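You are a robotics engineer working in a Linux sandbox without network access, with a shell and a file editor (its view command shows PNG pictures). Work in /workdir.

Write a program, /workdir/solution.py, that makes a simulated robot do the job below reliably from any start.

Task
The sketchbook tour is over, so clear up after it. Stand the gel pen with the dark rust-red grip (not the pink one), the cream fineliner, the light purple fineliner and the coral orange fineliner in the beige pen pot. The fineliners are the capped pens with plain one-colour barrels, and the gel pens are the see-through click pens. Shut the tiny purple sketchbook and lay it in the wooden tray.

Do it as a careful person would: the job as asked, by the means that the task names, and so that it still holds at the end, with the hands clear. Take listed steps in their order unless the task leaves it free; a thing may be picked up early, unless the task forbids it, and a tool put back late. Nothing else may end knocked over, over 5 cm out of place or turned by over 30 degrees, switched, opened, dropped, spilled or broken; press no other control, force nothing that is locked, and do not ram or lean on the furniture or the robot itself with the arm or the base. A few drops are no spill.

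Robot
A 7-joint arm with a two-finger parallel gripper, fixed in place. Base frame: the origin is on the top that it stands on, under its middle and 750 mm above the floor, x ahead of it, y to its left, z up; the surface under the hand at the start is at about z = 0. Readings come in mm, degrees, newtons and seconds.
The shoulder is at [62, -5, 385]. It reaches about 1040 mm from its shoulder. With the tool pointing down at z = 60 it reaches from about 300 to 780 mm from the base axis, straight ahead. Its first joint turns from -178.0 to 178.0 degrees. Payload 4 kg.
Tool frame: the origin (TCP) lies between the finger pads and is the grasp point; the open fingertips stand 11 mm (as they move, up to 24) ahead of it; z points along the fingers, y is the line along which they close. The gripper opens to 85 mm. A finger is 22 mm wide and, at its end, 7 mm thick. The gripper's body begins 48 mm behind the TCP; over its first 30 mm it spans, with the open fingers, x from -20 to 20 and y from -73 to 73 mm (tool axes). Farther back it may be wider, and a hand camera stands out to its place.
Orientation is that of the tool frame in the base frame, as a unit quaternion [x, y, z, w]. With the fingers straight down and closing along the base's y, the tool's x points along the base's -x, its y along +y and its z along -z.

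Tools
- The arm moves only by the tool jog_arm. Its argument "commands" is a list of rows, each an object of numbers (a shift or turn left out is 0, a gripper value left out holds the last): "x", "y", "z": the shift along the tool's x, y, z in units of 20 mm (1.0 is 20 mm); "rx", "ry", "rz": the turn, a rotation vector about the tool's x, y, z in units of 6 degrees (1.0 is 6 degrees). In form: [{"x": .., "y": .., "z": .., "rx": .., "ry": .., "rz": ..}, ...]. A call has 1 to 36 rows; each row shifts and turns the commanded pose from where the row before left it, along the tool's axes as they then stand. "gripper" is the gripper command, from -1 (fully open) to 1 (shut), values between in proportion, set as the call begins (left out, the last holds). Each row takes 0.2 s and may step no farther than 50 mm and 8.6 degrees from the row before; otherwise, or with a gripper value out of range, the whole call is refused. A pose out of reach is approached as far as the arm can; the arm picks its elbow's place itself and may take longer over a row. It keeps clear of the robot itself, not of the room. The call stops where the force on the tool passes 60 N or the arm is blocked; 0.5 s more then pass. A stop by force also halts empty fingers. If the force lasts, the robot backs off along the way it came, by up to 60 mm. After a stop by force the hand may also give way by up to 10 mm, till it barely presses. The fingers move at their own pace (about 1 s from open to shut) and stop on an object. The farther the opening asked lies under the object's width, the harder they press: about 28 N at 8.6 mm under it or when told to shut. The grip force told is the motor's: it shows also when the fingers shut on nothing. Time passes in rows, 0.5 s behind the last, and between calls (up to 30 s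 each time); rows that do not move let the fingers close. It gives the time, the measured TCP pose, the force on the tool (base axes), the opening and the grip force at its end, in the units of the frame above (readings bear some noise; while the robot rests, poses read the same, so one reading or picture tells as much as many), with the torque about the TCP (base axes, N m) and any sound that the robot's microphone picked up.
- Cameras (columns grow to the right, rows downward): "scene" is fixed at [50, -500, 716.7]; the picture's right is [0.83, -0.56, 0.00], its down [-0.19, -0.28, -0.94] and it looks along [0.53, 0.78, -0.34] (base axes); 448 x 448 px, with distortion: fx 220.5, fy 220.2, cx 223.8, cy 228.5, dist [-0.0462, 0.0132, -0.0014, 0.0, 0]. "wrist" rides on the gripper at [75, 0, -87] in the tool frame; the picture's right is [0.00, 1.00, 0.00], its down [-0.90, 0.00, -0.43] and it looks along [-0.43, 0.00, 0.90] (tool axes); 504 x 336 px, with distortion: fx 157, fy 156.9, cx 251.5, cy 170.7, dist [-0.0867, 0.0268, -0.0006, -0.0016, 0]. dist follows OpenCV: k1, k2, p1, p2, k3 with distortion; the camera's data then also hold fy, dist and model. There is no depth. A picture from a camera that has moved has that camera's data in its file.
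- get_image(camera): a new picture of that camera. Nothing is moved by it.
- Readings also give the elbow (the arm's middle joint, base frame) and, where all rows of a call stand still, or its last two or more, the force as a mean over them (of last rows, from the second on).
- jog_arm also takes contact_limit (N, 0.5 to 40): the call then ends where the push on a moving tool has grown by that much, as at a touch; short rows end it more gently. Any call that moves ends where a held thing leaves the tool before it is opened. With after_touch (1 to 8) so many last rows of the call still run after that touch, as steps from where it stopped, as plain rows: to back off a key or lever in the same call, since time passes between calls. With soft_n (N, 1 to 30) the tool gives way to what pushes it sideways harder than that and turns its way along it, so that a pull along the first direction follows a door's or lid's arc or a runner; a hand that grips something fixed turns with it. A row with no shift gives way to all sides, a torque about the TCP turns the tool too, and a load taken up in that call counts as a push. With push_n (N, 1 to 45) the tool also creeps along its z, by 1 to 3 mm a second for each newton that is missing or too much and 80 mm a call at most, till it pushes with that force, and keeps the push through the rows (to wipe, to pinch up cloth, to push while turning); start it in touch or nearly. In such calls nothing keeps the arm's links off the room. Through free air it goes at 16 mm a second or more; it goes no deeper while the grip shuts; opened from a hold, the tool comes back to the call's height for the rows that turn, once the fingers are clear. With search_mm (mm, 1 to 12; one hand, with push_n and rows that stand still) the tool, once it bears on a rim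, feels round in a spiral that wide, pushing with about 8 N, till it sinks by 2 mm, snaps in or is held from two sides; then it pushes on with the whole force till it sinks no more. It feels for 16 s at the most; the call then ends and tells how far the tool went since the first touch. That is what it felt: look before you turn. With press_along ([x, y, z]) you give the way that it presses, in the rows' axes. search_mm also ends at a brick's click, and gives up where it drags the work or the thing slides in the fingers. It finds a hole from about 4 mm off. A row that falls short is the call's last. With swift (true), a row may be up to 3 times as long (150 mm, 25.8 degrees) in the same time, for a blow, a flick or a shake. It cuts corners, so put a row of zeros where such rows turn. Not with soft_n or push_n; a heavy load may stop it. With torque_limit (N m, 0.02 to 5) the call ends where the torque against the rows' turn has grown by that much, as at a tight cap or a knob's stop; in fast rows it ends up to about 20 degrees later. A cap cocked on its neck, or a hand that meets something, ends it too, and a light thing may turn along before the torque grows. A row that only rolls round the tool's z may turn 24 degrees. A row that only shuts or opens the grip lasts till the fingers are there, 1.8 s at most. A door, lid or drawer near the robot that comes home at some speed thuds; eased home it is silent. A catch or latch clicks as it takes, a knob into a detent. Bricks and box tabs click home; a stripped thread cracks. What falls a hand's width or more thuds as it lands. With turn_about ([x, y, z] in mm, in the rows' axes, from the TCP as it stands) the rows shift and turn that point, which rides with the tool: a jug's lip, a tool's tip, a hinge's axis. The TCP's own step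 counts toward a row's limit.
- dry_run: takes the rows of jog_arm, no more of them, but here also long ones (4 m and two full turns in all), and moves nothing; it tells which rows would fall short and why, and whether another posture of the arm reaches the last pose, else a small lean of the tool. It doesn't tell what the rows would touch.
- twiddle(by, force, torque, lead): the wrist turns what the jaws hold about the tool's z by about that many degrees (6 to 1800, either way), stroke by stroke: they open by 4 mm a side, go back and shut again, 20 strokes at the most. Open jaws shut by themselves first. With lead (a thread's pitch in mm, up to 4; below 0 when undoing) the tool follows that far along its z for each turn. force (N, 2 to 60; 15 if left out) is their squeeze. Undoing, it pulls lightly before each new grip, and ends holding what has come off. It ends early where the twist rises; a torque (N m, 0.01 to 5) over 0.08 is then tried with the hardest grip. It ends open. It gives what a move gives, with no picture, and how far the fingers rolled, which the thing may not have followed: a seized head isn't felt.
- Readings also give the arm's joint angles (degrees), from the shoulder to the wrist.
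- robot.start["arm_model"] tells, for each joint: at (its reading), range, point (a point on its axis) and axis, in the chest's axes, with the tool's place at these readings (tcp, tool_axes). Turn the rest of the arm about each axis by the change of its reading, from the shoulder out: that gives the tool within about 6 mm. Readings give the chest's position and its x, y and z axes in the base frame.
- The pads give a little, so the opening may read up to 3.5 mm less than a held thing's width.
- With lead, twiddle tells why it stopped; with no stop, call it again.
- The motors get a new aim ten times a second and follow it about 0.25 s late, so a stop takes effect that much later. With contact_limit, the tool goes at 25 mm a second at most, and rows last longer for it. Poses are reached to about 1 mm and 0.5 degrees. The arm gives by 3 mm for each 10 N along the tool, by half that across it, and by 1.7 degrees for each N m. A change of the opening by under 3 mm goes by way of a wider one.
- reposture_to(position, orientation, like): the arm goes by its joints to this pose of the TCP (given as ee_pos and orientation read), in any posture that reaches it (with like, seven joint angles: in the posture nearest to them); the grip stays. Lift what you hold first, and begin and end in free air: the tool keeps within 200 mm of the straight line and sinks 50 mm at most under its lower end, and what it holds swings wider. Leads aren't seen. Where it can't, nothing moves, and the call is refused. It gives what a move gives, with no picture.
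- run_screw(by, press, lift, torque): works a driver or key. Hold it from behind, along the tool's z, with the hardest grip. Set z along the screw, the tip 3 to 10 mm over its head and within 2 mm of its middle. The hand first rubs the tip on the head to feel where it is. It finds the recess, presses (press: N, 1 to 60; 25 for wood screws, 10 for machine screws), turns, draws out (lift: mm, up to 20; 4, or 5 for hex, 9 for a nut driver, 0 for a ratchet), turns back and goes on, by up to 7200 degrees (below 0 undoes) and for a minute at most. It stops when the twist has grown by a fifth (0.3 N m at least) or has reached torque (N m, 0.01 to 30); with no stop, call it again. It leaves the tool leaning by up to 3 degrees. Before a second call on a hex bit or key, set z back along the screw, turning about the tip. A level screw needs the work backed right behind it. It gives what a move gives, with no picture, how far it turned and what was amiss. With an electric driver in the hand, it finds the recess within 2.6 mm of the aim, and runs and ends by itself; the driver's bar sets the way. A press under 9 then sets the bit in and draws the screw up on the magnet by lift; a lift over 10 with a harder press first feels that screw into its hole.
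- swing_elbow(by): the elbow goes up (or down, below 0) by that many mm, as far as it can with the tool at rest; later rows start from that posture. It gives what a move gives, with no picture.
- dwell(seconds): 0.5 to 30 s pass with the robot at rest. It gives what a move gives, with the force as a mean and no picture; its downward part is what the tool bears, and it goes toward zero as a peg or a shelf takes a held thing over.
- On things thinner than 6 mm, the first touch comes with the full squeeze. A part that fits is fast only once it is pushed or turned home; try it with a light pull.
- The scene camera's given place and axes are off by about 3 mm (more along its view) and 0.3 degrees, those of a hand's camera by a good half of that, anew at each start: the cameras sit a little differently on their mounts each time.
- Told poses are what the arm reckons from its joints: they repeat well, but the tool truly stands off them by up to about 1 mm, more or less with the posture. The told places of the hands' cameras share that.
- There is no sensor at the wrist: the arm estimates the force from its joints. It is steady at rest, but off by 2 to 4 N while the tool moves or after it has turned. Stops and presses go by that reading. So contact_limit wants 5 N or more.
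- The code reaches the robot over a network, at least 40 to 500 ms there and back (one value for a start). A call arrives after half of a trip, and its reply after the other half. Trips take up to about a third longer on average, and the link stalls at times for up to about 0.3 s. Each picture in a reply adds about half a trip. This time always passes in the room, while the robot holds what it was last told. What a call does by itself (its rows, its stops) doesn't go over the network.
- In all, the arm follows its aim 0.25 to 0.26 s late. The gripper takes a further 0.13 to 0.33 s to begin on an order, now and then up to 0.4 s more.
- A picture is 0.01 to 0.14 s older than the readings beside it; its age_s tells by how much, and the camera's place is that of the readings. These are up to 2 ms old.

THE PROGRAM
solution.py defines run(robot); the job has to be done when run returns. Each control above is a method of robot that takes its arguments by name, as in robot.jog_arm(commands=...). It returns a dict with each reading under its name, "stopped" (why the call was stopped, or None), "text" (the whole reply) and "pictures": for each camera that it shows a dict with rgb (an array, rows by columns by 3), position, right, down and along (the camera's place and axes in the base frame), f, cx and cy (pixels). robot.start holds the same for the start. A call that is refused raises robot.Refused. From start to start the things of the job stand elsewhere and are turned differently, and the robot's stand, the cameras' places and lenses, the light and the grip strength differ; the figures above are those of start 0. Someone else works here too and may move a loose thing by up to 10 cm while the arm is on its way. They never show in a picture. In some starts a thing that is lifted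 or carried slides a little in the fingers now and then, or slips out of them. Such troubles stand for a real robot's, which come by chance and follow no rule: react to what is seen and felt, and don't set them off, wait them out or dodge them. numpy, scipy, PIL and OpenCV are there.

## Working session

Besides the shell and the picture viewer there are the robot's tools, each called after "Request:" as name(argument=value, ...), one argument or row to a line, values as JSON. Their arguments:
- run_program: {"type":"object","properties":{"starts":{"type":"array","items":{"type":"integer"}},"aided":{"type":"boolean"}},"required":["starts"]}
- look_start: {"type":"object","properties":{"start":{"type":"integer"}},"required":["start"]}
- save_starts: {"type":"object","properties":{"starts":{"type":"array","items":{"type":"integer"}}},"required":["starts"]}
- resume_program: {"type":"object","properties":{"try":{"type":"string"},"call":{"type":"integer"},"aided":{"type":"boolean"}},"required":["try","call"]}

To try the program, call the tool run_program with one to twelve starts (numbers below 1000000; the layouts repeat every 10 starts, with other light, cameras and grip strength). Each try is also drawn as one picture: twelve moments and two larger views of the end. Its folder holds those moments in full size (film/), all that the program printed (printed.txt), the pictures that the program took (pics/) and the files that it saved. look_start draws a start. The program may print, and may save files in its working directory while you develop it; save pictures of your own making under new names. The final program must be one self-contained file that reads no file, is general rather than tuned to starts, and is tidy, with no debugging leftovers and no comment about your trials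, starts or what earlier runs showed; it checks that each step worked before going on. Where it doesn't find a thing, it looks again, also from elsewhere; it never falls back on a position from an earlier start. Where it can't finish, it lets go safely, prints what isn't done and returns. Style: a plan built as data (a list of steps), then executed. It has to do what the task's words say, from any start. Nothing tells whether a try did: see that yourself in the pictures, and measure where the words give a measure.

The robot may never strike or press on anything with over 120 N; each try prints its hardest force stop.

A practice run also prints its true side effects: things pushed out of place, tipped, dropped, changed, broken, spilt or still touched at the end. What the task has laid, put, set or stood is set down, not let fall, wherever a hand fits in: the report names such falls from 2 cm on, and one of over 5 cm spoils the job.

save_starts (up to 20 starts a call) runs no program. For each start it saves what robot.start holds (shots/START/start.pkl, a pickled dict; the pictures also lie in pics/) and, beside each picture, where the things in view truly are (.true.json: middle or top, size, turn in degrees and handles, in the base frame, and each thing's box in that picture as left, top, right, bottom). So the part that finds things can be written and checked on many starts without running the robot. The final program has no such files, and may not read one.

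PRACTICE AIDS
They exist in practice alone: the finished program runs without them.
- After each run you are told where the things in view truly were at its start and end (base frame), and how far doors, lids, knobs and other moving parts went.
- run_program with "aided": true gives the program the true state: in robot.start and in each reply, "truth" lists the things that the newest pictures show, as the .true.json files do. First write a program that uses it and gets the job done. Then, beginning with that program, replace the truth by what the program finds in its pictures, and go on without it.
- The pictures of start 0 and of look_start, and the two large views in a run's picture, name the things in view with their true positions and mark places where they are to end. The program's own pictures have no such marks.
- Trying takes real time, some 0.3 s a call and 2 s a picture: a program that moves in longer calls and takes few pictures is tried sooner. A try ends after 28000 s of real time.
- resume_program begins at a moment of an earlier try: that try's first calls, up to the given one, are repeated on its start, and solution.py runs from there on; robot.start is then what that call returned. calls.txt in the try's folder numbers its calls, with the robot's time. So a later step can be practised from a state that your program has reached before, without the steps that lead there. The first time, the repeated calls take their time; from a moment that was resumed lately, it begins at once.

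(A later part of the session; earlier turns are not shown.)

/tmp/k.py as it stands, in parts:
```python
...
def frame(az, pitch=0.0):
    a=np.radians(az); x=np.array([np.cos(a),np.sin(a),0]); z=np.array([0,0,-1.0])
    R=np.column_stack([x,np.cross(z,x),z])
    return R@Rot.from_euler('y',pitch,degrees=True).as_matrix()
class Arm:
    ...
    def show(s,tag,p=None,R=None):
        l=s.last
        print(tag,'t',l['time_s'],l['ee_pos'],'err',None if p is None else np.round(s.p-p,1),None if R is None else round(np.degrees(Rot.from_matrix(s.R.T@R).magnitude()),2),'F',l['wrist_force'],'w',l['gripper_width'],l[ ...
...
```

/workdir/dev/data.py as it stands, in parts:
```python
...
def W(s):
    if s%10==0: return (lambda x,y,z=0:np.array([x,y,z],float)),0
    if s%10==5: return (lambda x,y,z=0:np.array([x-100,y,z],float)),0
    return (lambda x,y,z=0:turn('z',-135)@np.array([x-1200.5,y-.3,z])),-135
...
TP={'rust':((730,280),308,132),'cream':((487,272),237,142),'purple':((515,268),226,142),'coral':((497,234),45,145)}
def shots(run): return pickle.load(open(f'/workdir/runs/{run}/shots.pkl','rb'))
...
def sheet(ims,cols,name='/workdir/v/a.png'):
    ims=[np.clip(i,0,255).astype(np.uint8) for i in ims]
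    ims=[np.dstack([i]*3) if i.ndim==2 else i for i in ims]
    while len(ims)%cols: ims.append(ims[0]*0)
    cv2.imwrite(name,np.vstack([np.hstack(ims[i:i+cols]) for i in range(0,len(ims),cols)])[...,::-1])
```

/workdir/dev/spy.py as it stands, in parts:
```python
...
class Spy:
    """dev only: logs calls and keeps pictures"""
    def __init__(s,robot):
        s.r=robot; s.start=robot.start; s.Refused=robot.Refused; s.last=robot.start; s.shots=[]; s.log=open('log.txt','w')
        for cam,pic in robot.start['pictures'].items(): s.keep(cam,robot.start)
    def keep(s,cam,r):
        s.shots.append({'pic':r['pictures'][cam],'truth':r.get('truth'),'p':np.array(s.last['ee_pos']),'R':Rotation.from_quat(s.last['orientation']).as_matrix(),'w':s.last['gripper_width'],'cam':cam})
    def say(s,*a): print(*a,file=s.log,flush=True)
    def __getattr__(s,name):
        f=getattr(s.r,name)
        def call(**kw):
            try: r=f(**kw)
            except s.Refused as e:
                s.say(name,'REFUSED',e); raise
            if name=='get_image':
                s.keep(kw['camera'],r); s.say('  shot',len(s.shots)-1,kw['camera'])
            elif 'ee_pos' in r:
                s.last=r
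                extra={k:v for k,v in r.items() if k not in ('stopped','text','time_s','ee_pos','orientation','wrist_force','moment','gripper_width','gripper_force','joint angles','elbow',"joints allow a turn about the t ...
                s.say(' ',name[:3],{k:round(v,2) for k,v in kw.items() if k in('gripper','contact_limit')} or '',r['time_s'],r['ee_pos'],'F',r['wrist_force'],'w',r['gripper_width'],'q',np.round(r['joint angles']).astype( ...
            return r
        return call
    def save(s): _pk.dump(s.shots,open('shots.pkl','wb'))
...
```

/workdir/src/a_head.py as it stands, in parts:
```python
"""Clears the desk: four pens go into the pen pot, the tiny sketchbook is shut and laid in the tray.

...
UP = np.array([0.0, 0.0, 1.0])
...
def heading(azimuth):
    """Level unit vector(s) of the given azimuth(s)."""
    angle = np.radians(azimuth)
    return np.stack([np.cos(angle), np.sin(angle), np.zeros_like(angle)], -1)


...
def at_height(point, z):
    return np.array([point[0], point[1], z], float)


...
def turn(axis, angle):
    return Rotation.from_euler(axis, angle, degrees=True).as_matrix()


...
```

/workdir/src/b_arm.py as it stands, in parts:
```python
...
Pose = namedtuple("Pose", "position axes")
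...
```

View /workdir/v/a.png

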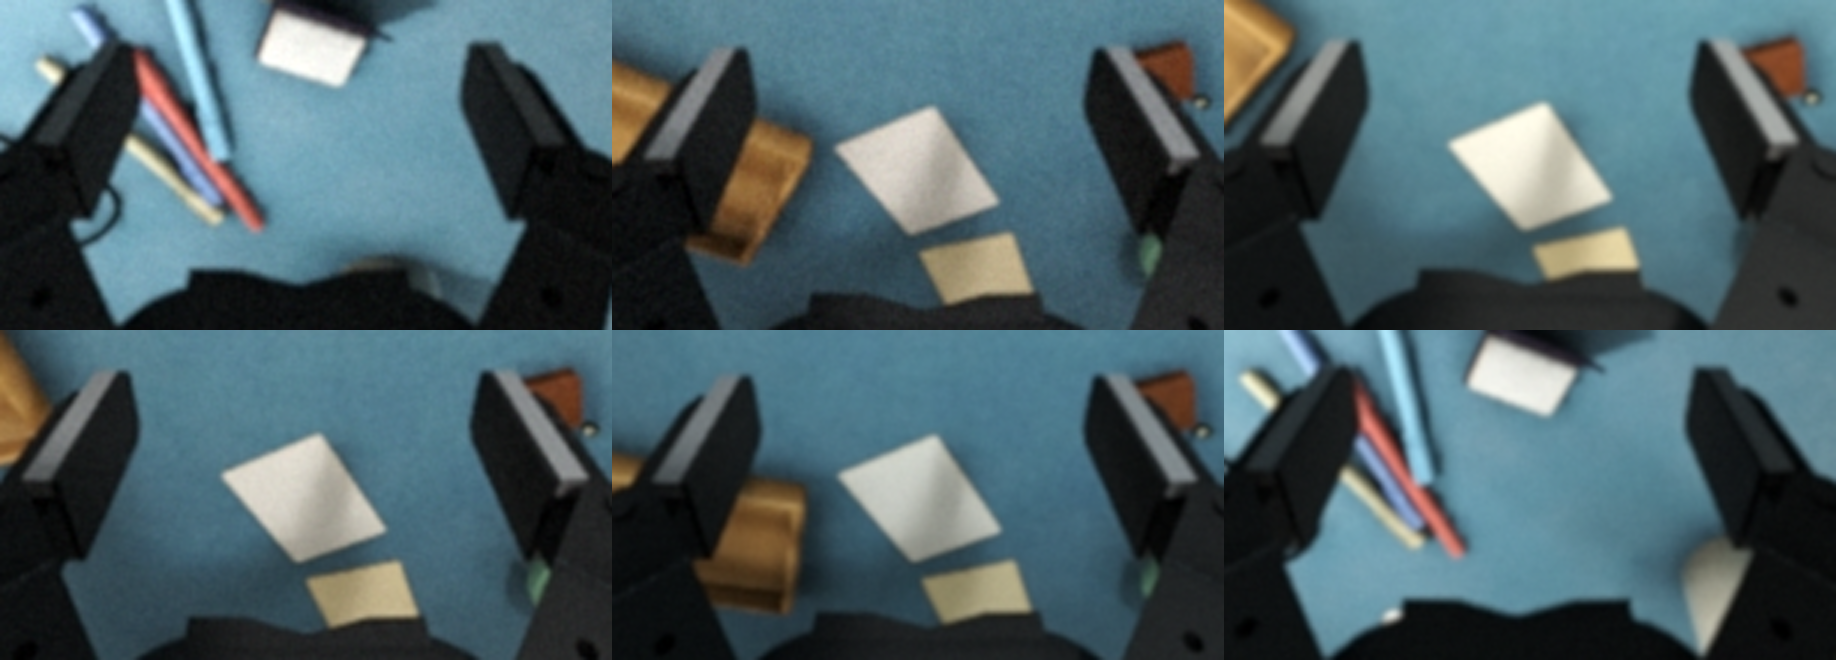

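```bash
cd /workdir; cat > src/c_view.py <<'EOF'
# ---------------------------------------------------------------- pictures

# A colour is soft ranges (none, full, full, none) of hue and saturation in the plane of log(R/G) and
# log(B/G), and of log brightness over the desk's. The blue desk serves as the white balance.
Colour = namedtuple("Colour", "hue saturation brightness")
DESK_TINT = np.array([-0.34, 0.10, 0.0], np.float32)
COLOURS = {
    "desk": Colour((143, 151, 178, 190), (0.10, 0.17, 0.62, 0.80), (-2.0, -1.6, 1.0, 1.5)),
    "cream": Colour((-140, -118, -72, -55), (0.05, 0.10, 0.42, 0.55), (-1.1, -0.7, 1.0, 1.5)),
    "lilac": Colour((85, 108, 141, 151), (0.10, 0.16, 0.48, 0.62), (-0.9, -0.5, 1.0, 1.5)),
    "coral": Colour((-32, -22, -2, 8), (0.12, 0.30, 0.82, 1.00), (-1.0, -0.6, 1.0, 1.5)),
    "rust": Colour((-38, -29, -8, 0), (0.20, 0.50, 1.80, 2.20), (-1.6, -1.2, 0.3, 0.6)),
    "red": Colour((-42, -30, 14, 30), (0.08, 0.30, 1.80, 2.20), (-1.6, -1.2, 1.0, 1.5)),
    "wood": Colour((-84, -74, -48, -38), (0.28, 0.42, 1.10, 1.40), (-1.8, -1.3, 1.0, 1.5)),
    "beige": Colour((-150, -110, -52, -30), (0.01, 0.04, 0.38, 0.50), (-1.3, -0.9, 1.0, 1.5)),
    "plum": Colour((15, 38, 92, 122), (0.08, 0.15, 0.55, 0.75), (-2.8, -2.4, -0.5, -0.2)),
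    "white": Colour(None, (-1, 0, 0.11, 0.20), (-0.65, -0.35, 1.5, 2.0)),
    "dark": Colour(None, (-1, 0, 3.0, 4.0), (-9, -8, -0.5, 0.05)),
}
# The part of the wrist picture that the open hand hides: its left half, as (column, row).
HAND_OUTLINE = np.array([[252, 264], [208, 264], [196, 274], [188, 254], [201, 214], [199, 189], [176, 191],
                         [132, 232], [100, 234], [0, 322], [0, 336], [252, 336]])


class View:
    """A picture with its camera."""

    def __init__(self, picture, correction=0.0, hand_in_view=False):
        self.rgb = picture["rgb"].astype(np.float32)
        self.eye = np.array(picture["position"], float) + correction
        self.axes = np.array([picture["right"], picture["down"], picture["along"]], float)
        self.focal = np.array([picture["f"], picture.get("fy", picture["f"])], float)
        self.middle = np.array([picture["cx"], picture["cy"]], float)
        self.lens = np.array(picture.get("dist", np.zeros(5)), float)
        self.seen = np.ones(self.rgb.shape[:2], np.float32)
        if hand_in_view:
            for outline in (HAND_OUTLINE, HAND_OUTLINE * [-1, 1] + [self.rgb.shape[1] - 1, 0]):
                cv2.fillPoly(self.seen, [outline.astype(np.int32)], 0)
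        red, green, blue = np.moveaxis(np.log(cv2.GaussianBlur(self.rgb, (0, 0), 0.6) + 10), -1, 0)
        self.tone = np.dstack([red - green, blue - green, np.max([red, green, blue], axis=0)])
        bluish = np.all((self.tone > [-0.7, 0.0, 4.0]) & (self.tone < [-0.2, 0.3, 9.0]), axis=-1)
        self.tone -= np.median(self.tone[bluish], axis=0) - DESK_TINT if bluish.sum() > 500 else [0, 0, 5.0]
        self.maps = {}

    def shows(self, name):
        """How much each pixel is of the named colour, from 0 to 1; "not ..." gives the opposite."""
        if name not in self.maps:
            colour = COLOURS[name.removeprefix("not ")]
            warm, cool, brightness = np.moveaxis(self.tone, -1, 0)
            share = (np.interp(np.hypot(warm, cool), colour.saturation, [0, 1, 1, 0])
                     * np.interp(brightness, colour.brightness, [0, 1, 1, 0]))
            if colour.hue:
                hue = (np.degrees(np.arctan2(cool, warm)) - colour.hue[0]) % 360 + colour.hue[0]
                share *= np.interp(hue, colour.hue, [0, 1, 1, 0])
            self.maps[name] = ((1 - share if name.startswith("not ") else share) * self.seen).astype(np.float32)
        return self.maps[name]

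    def project(self, points):
        """Pixels (column, row) of points; those behind the camera fall far outside the picture."""
        local = (np.asarray(points, float) - self.eye) @ self.axes.T
        depth = np.maximum(local[..., 2], 1e-3)
        x, y = np.clip(local[..., 0] / depth, -5, 5), np.clip(local[..., 1] / depth, -5, 5)
        k1, k2, p1, p2, k3 = self.lens
        r2 = x * x + y * y
        gain = 1 + r2 * (k1 + r2 * (k2 + r2 * k3))
        bent = np.stack([x * gain + 2 * p1 * x * y + p2 * (r2 + 2 * x * x),
                         y * gain + p1 * (r2 + 2 * y * y) + 2 * p2 * x * y], -1)
        return bent * self.focal + self.middle

    def sample(self, image, points):
        """An image's values where the points (an array of rows of points) appear; 0 outside it."""
        pixels = self.project(points).astype(np.float32)
        return cv2.remap(image, pixels[..., 0], pixels[..., 1], cv2.INTER_LINEAR)

    def ground(self, mask, z):
        """The points at height z, within the arm's surroundings, that the mask's pixels show."""
        pixels = np.argwhere(mask)[:, None, ::-1].astype(float)
        if not len(pixels):
            return np.zeros((0, 3))
        matrix = np.array([[self.focal[0], 0, self.middle[0]], [0, self.focal[1], self.middle[1]], [0, 0, 1]])
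        rays = np.c_[cv2.undistortPoints(pixels, matrix, self.lens)[:, 0], np.ones(len(pixels))] @ self.axes
        rays = rays[rays[:, 2] < -0.05]
        points = self.eye + rays * ((z - self.eye[2]) / rays[:, 2:])
        return points[np.hypot(points[:, 0], points[:, 1]) < 1400]


def lattice(xs, ys, z):
    return np.array([[x, y, z] for x in xs for y in ys], float)


def ring(radius, z, count=24):
    return radius * heading(np.arange(count) * 360 / count) + z * UP


def placed(points, places):
    """A thing's own points for each of its places (x, y, azimuth)."""
    places = np.atleast_2d(places)
    along, across = heading(places[:, 2])[:, None], heading(places[:, 2] + 90)[:, None]
    return (places * [1, 1, 0])[:, None] + points[:, :1] * along + points[:, 1:2] * across + points[:, 2:] * UP


def climb(score, start, steps, rounds=5):
    """Pattern search for the highest score; score takes rows of parameters."""
    moves = np.array(list(product(*[(0, -1, 1) if step else (0,) for step in steps]))) * steps
    best, top = np.array(start, float), 0.0
    for scale in 0.5 ** np.arange(rounds):
        for _ in range(12):
            scores = score(best + scale * moves)
            best, top = best + scale * moves[scores.argmax()], float(scores.max())
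            if scores.argmax() == 0:
                break
    return best, top


def mount_error(shots):
    """Where the wrist camera truly sits, less where it is told to (tool axes), from the open hand's outline.

    shots: (picture, pose) pairs, taken with the fingers fully open.
    """
    inside, outside = [], []
    for side in (-1, 1):
        for start, end, normal in (([8, 42.5, 11.2], [-8, 42.5, 11.2], [0, -0.8, 0]),
                                   ([-11, 42.5, 7], [-11, 42.5, -22], [0, -0.8, 0]),
                                   ([11, 44, 11.2], [11, 48, 11.2], [0.8, 0, 0.5]),
                                   ([15, 11, -47], [15, 15, -47], [0.3, 0, 0.4])):
            edge = np.linspace(start, end, 10)
            inside.append((edge - normal) * [1, side, 1])
            outside.append((edge + normal) * [1, side, 1])
    views = [(View(picture), pose) for picture, pose in shots]

    def contrast(errors):
        total = 0.0
        for view, pose in views:
            dark, light = (view.sample(view.rgb, (np.vstack(edge) - errors[:, None]) @ pose.axes.T + pose.position)
                           for edge in (inside, outside))
            total = total + (light - dark).mean(axis=(1, 2))
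        return total

    starts = np.array(list(product((-2.0, 0.0, 2.0), repeat=3)))
    return climb(contrast, starts[contrast(starts).argmax()], [1, 1, 1])[0]


EOF
cat > src/d_find.py <<'EOF'
# ---------------------------------------------------------------- finding things

Sighting = namedtuple("Sighting", "score centre azimuth cover", defaults=[0.0])
NOTHING = Sighting(0.0, np.zeros(3), 0.0)


def seeds(view, colour, z, spacing, allowed, most=400):
    """Places, some spacing apart, where the colour shows most."""
    points = view.ground(view.shows(colour) > 0.25, z)
    points = points[allowed(points)][:30000]
    if not len(points):
        return points
    points = points[np.argsort(-view.sample(cv2.blur(view.shows(colour), (3, 3)), points[None])[0])]
    first = np.unique(np.round(points[:, :2] / spacing), axis=0, return_index=True)[1]
    return points[np.sort(first)][:most]


class Pattern:
    """A thing that is known by patches of colour: pairs of a colour and points in the thing's own frame."""
    look_height = 200.0
    sure = 0.6

    def __init__(self, name, patches, spacing, azimuths):
        self.name, self.patches, self.spacing, self.azimuths = name, patches, spacing, azimuths

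    def score(self, view, places):
        shares = [view.sample(view.shows(colour), placed(points, places)).mean(axis=1)
                  for colour, points in self.patches]
        return np.prod(np.array(shares) * 0.98 + 0.02, axis=0) ** (2 / len(shares))

    def find(self, view, allowed):
        colour, points = self.patches[0]
        key = points.mean(axis=0)
        spots = seeds(view, colour, key[2], self.spacing, allowed)
        if not len(spots):
            return NOTHING
        places = np.array([np.c_[(spots - key[0] * heading(azimuth))[:, :2], np.full(len(spots), azimuth)]
                           for azimuth in self.azimuths])
        scores = np.array([self.score(view, row) for row in places]).ravel()
        steps = [self.spacing, self.spacing, 4 if len(self.azimuths) > 1 else 0]
        place, score = max((climb(lambda rows: self.score(view, rows), start, steps)
                            for start in places.reshape(-1, 3)[np.argsort(-scores)[:4]]), key=lambda fit: fit[1])
        return Sighting(score, at_height(place, key[2]), place[2])


class Pen(Pattern):
    """A pen that lies on the desk. Its marks are (colour, from, to, half width) along it, from its middle."""

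    def __init__(self, name, length, radius, marks, trace):
        self.length, self.radius, self.marks, self.trace = length, radius, marks, trace
        patches = [(colour, lattice(np.linspace(first, last, 10), (-half, 0, half), radius))
                   for colour, first, last, half in marks]
        flanks = [lattice(np.linspace(first, last, 8), (-radius - 4, radius + 4), radius)
                  for colour, first, last, _ in marks if colour == marks[0][0]]
        patches += [("not " + marks[0][0], np.vstack(flanks)[side::2]) for side in (0, 1)]
        super().__init__(name, patches, 5.0, np.arange(0, 360, 6.0))

    def find(self, view, allowed):
        found = super().find(view, allowed)
        return self.refine(view, found) if found.score > 0.3 else found

    def refine(self, view, found):
        """Centres the sighting on the pen's colour across it, and on its coloured ends along it."""
        first, last = min(mark[1] for mark in self.marks), max(mark[2] for mark in self.marks)
        along, across = np.arange(first - 14, last + 14.5), np.arange(-7.5, 7.6, 0.5)
        place = np.r_[found.centre[:2], found.azimuth]
        for _ in range(2):
            points = placed(lattice(along, across, self.radius), place).reshape(len(along), -1, 3)
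            share = view.sample(view.shows(self.trace), points)
            width = share.sum(axis=1) * 0.5
            good = width > 4
            if good.sum() < 25:
                return found
            slope, offset = np.polyfit(along[good], (share @ across * 0.5)[good] / width[good], 1)
            slide = 0.0
            if view.sample(view.seen, points)[[6, -7]].min() > 0.5 and not (good[0] or good[-1]):
                slide = (along[good][0] + along[good][-1] - first - last) / 2
            place = np.r_[placed(np.array([[slide, offset + slope * slide, 0]]), place)[0, 0, :2],
                          place[2] + np.degrees(np.arctan(slope))]
        return Sighting(found.score, at_height(place, self.radius), place[2])


def fineliner(name, colour, length):
    edges = np.linspace(2 - length / 2, length / 2 - 2, 4)
    return Pen(name, length, 4.8, [(colour, a, b, 2.0) for a, b in zip(edges, edges[1:])], colour)


def gel_pen(name, colour):
    """From the tip back: the rubber grip, the see-through barrel and the button."""
    return Pen(name, 132.0, 5.5, [(colour, 24, 56, 2.0), ("not red", -36, -12, 1.0), ("red", -63, -49, 1.0)], "red")


class Tray(Pattern):
    look_height = 290.0
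    half = np.array([100.0, 55.0])
    floor = 8.0
    rim = 18.0

    def __init__(self):
        def border(x, y):
            return np.vstack([lattice(np.linspace(-x, x, 14), (-y, y), self.rim),
                              lattice((-x, x), np.linspace(-y, y, 10), self.rim)])

        inside = lattice(np.linspace(-80, 80, 9), np.linspace(-36, 36, 5), self.floor)
        super().__init__("wooden tray",
                         [("wood", inside),
                          ("wood", np.vstack([border(*self.half - gap) for gap in (2, 6)])),
                          ("not wood", np.vstack([border(*self.half + gap) for gap in (3, 8, 16)]))],
                         12.0, np.arange(0, 180, 10.0))


class LampFoot(Pattern):
    def __init__(self):
        super().__init__("lamp", [("white", np.vstack([ring(25, 15), ring(50, 15)])), ("white", ring(68, 15)),
                                  ("desk", ring(92, 8, 30)[:17])], 25.0, np.arange(0, 360, 30.0))


class Pot:
    name = "pen pot"
    look_height = 290.0
    sure = 0.5
    radius = 39.0
    height = 88.0
    floor = 7.0

    def outline(self, view, places, gap):
        """Points on the rim's level that lie by the gap outside the pot's silhouette."""
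        around = ring(1.0, 0.0, 36)
        shrink = 1 - self.height / view.eye[2]
        top = placed(self.height * UP[None], places)
        foot = view.eye + (placed(np.zeros((1, 3)), places) - view.eye) * shrink
        lower = ((foot - top) * around).sum(axis=-1, keepdims=True) > self.radius * (1 - shrink)
        return np.where(lower, foot + (self.radius * shrink + gap) * around, top + (self.radius + gap) * around)

    def score(self, view, places):
        def share(colour, points):
            return view.sample(view.shows(colour), points).mean(axis=1)

        hollow = placed(np.vstack([ring(10, self.height, 6), ring(22, self.height, 12)]), places)
        return (share("beige", placed(ring(35.5, self.height), places)) * share("not desk", hollow) ** 2
                * np.minimum(1, 0.1 + 3 * share("dark", hollow))
                * share("not desk", self.outline(view, places, -4)) ** 2
                * share("desk", self.outline(view, places, 6))) ** 0.5

    def rim_fit(self, view, places):
        """High where the light rim stands out from the wall inside it, and the pot from the desk round it."""
        def tone(points):
            return view.sample(view.tone, points)

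        inner, top, outer = (tone(placed(ring(radius, self.height, 72), places))[..., 2] for radius in (32.5, 37, 41.5))
        edge = (tone(self.outline(view, places, -1.5)) - tone(self.outline(view, places, 1.5)))[..., 0]
        return (np.clip(top - inner, -0.1, 0.3).mean(axis=1) + np.clip(top - outer, -0.1, 0.2).mean(axis=1)
                + np.clip(edge, 0, 0.4).mean(axis=1))

    def find(self, view, allowed):
        places = seeds(view, "not desk", self.height, 7.0, allowed, most=9000) * [1, 1, 0]
        if not len(places):
            return NOTHING
        place, score = climb(lambda rows: self.score(view, rows), places[self.score(view, places).argmax()], [4, 4, 0])
        near = place + lattice(range(-5, 6), range(-5, 6), 0)
        place = climb(lambda rows: self.rim_fit(view, rows), near[self.rim_fit(view, near).argmax()], [0.5, 0.5, 0])[0]
        return Sighting(score, at_height(place, 0), 0.0)


class Book:
    """The sketchbook. Its own x runs from the spine to the fore-edge; cover is the angle that it is open by."""
    name = "tiny sketchbook"
    look_height = 180.0
    sure = 0.62
    half = np.array([19.0, 26.5])
    thickness = 10.0
    hinge = np.array([-16.0, 0.0, 5.0])
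    patch = np.arange(-70.0, 70.0)

    def cover_point(self, angle, out, side=0.0, over=0.0):
        """A point of the cover, so far out from the hinge and so far over its outer face."""
        return self.hinge + turn("y", -angle) @ [out, side, self.thickness - self.hinge[2] + over]

    def draw(self, view, origin, fit):
        """The plum and the white that the book would show on the level patch round the origin."""
        x, y = self.half
        corners = np.array([[-1, -1], [1, -1], [1, 1], [-1, 1]])
        back = np.c_[corners * self.half, np.full(4, 1.0)]
        page = np.c_[corners * [16.0, 24.5], np.full(4, self.thickness - 1)]
        cover = np.array([self.cover_point(fit[3], u * x - self.hinge[0], v * y) for u, v in corners])
        points = placed(np.vstack([back, page, cover]), fit[:3])[0] + (origin[2] - self.thickness) * UP
        points = view.eye + (points - view.eye) * ((origin[2] - view.eye[2]) / (points[:, 2:] - view.eye[2]))
        cells = np.round(((points - origin)[:, :2] - self.patch[0] + 1 / 3) * 3 * 16).astype(np.int32)
        drawing = np.zeros((3 * len(self.patch), 3 * len(self.patch), 2), np.uint8)
        for polygon, paint in ((cv2.convexHull(cells[:8]), (255, 0)), (cells[4:8], (0, 255)), (cells[8:], (255, 0))):
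            cv2.fillConvexPoly(drawing, polygon, paint, shift=4)
        return cv2.resize(drawing, None, fx=1 / 3, fy=1 / 3, interpolation=cv2.INTER_AREA) / np.float32(255)

    def find(self, view, allowed, level=0.0):
        plum = cv2.morphologyEx((view.shows("plum") > 0.4).astype(np.uint8), cv2.MORPH_OPEN, np.ones((2, 2), np.uint8))
        labels, count = ndimage.label(plum, np.ones((3, 3)))
        sizes = ndimage.sum(view.shows("plum"), labels, np.arange(1, count + 1))
        blobs = (view.ground(labels == index + 1, level + self.thickness) for index in np.argsort(-sizes)[:25])
        middles = [blob.mean(axis=0) for blob in blobs if len(blob) > 5 and allowed(blob).mean() > 0.5]
        return max((self.fit(view, middle) for middle in middles[:3]), key=lambda found: found.score, default=NOTHING)

    def fit(self, view, origin):
        cells = origin + np.dstack(np.meshgrid(self.patch, self.patch, [0.0]))
        shown = np.dstack([view.sample(view.shows(colour), cells) for colour in ("plum", "white")])
        shown[..., 1] *= ndimage.distance_transform_edt(shown[..., 0] < 0.3) < 22

        def overlap(fit):
            drawn = self.draw(view, origin, np.r_[fit[:3], np.clip(fit[3], 0, 180)])
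            counted = shown * np.dstack([np.ones_like(drawn[..., 0]), cv2.dilate(drawn.sum(axis=2), np.ones((15, 15)))])
            return np.minimum(drawn, counted).sum() / (np.maximum(drawn, counted).sum() + 1)

        starts = []
        for azimuth, cover in product(range(0, 360, 20), (0, 60, 115, 170)):
            weights = self.draw(view, origin, np.r_[origin[:2], azimuth, cover])[..., :1] + 1e-9
            drift = (cells * weights).sum(axis=(0, 1)) / weights.sum() - origin
            starts.append(np.r_[(origin - drift)[:2], azimuth, cover])
        starts.sort(key=overlap, reverse=True)
        chosen = starts[:3] + [next(start for start in starts[3:] if start[3] == cover) for cover in (0, 115)]
        best = min((minimize(lambda fit: -overlap(fit), start, method="Nelder-Mead",
                             options={"initial_simplex": start + np.vstack([np.zeros(4), np.diag([5, 5, 10, 20])]),
                                      "xatol": 0.2, "fatol": 1e-3}) for start in chosen), key=lambda result: result.fun)
        return Sighting(-best.fun, at_height(best.x, origin[2] - self.thickness), best.x[2],
                        float(np.clip(best.x[3], 0, 180)))


GEL_PEN = gel_pen("rust-red gel pen", "rust")
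CREAM_PEN = fineliner("cream fineliner", "cream", 142.0)
PURPLE_PEN = fineliner("light purple fineliner", "lilac", 142.0)
CORAL_PEN = fineliner("coral fineliner", "coral", 145.0)
POT, TRAY, BOOK, LAMP = Pot(), Tray(), Book(), LampFoot()


EOF
sed -i 's/^POT={/POTS={/' dev/data.py
cat >> dev/data.py <<'EOF'
def deskfn(s):
    f,a=W(s); o=f(0,0)
    def al(P):
        x=(P-o)@heading(a); y=(P-o)@heading(a+90); return (x>-150)&(x<1400)&(y>-140)&(y<660)
    return al
PENS={'rust':GEL_PEN,'cream':CREAM_PEN,'purple':PURPLE_PEN,'coral':CORAL_PEN}
def penerr(s,k,r):
    f,a=W(s); c,az,L=TP[k]; d=r.centre-f(*c); m=360 if k=='rust' else 180
    return np.array([r.score,d@heading(az+a),d@heading(az+a+90),(r.azimuth-az-a+m/2)%m-m/2])
def mk(sh,e=np.zeros(3)): return View(sh['pic'],sh['R']@e if sh['cam']=='wrist' else 0,sh['cam']=='wrist')
EOF
cat > /tmp/t.py <<'EOF'
exec(open('/workdir/dev/data.py').read())
ims=[];E=[]
for s in range(10):
    S=shots(f'004_start{s}'); t=time.time()
    e=mount_error([(S[i]['pic'],Pose(S[i]['p'],S[i]['R'])) for i in (1,2,3)]); e2=mount_error([(S[i]['pic'],Pose(S[i]['p'],S[i]['R'])) for i in (5,6,7)])
    E.append(e)
    print(s,e,e2,*[penerr(s,k,p.find(mk(S[4 if k=='rust' else 3],e),deskfn(s))) for k,p in PENS.items()],round(time.time()-t,1))
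print(np.mean(E,0))
ims=np.mean([pickle.load(open(f'shots/{i}/start.pkl','rb'))['pictures']['wrist']['rgb'] for i in range(20)],0)
S=shots('004_start0'); v=View(S[1]['pic']); v.eye=S[1]['p']+S[1]['R']@[75.2,0,-88]
im=cv2.resize(ims[180:290,170:260],None,fx=9,fy=9,interpolation=cv2.INTER_CUBIC)
for a,b in (([8, 42.5, 11.2], [-8, 42.5, 11.2]),([-11, 42.5, 7], [-11, 42.5, -22]),([11, 44, 11.2], [11, 48, 11.2]),([15, 11, -47], [15, 15, -47])):
    for u in v.project((np.linspace(a,b,10)*[1,-1,1])@S[1]['R'].T+S[1]['p']): cv2.circle(im,tuple(((u-[170,180])*9+4).round().astype(int)),2,(255,0,0),-1)
sheet([im],1)
EOF
python3 /tmp/t.py
```

```text
0 [0.25 0.88 3.75] [-0.06  1.94  4.12] [ 1.   -4.49  1.81 -0.47] [ 0.97  1.66  0.76 -1.32] [ 0.76 11.55 -0.88 -2.19] [1.   3.92 0.96 0.11] 0.7
1 [-0.81 -0.56  7.69] [-0.38 -0.56  5.31] [ 1.   -4.4   0.35 -0.34] [ 1.    4.11  1.34 -0.5 ] [ 0.98  6.13  0.02 -0.85] [ 1.    2.   -0.05  0.44] 0.7
2 [-0.5   0.38  4.38] [-0.31  0.88  4.12] [ 1.   -6.01  0.18 -0.11] [ 0.95  4.84 -0.41 -0.64] [ 0.87  5.4  -1.72 -0.87] [1.   1.45 1.56 0.66] 0.7
3 [0.69 1.69 2.06] [-3.   -0.38  8.  ] [ 1.   -9.69  1.48 -0.58] [ 1.    3.01 -4.15 -0.75] [ 0.97  4.73 -4.87 -1.19] [1.   1.35 4.65 0.23] 0.7
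4 [ 0.44 -1.94  5.75] [ 0.12 -2.12  6.  ] [ 1.   -6.49 -0.23 -0.31] [ 1.    3.36 -0.21 -0.39] [ 0.93  6.04 -1.51 -0.99] [1.   1.92 1.45 0.51] 0.8
5 [-0.38  2.    4.12] [-2.44  2.31  5.75] [ 1.   -3.99  3.03 -0.36] [ 1.    0.5   1.61 -0.85] [ 1.    2.08 -0.44 -1.31] [1.   5.26 0.06 0.21] 0.8
6 [-0.06  0.    5.06] [-2.31  0.44  2.19] [ 1.   -5.65 -0.78 -0.06] [ 1.    4.77 -0.28 -0.16] [ 1.    5.96 -1.26 -0.55] [1.   0.78 0.88 0.75] 0.8
7 [-0.69 -2.06  7.06] [ 0.   -2.44  7.38] [ 1.   -5.57  1.8  -0.61] [ 0.87  4.31  0.56 -1.5 ] [ 0.58 14.93 -0.42 -2.7 ] [1.   2.72 1.1  0.29] 0.8
8 [0.81 2.38 4.31] [1.19 1.62 3.81] [ 1.   -5.96  1.26 -0.5 ] [ 1.    1.7   0.37 -0.53] [ 1.    3.66 -1.45 -0.97] [1.   3.55 1.33 0.29] 0.8
9 [-1.    1.06  1.75] [-1.25  0.88  1.62] [ 1.   -4.67  2.21 -0.28] [ 1.    2.02  1.02 -0.48] [ 1.    3.18 -0.23 -0.74] [1.   3.06 0.12 0.49] 0.7
[-0.12  0.38  4.59]
```

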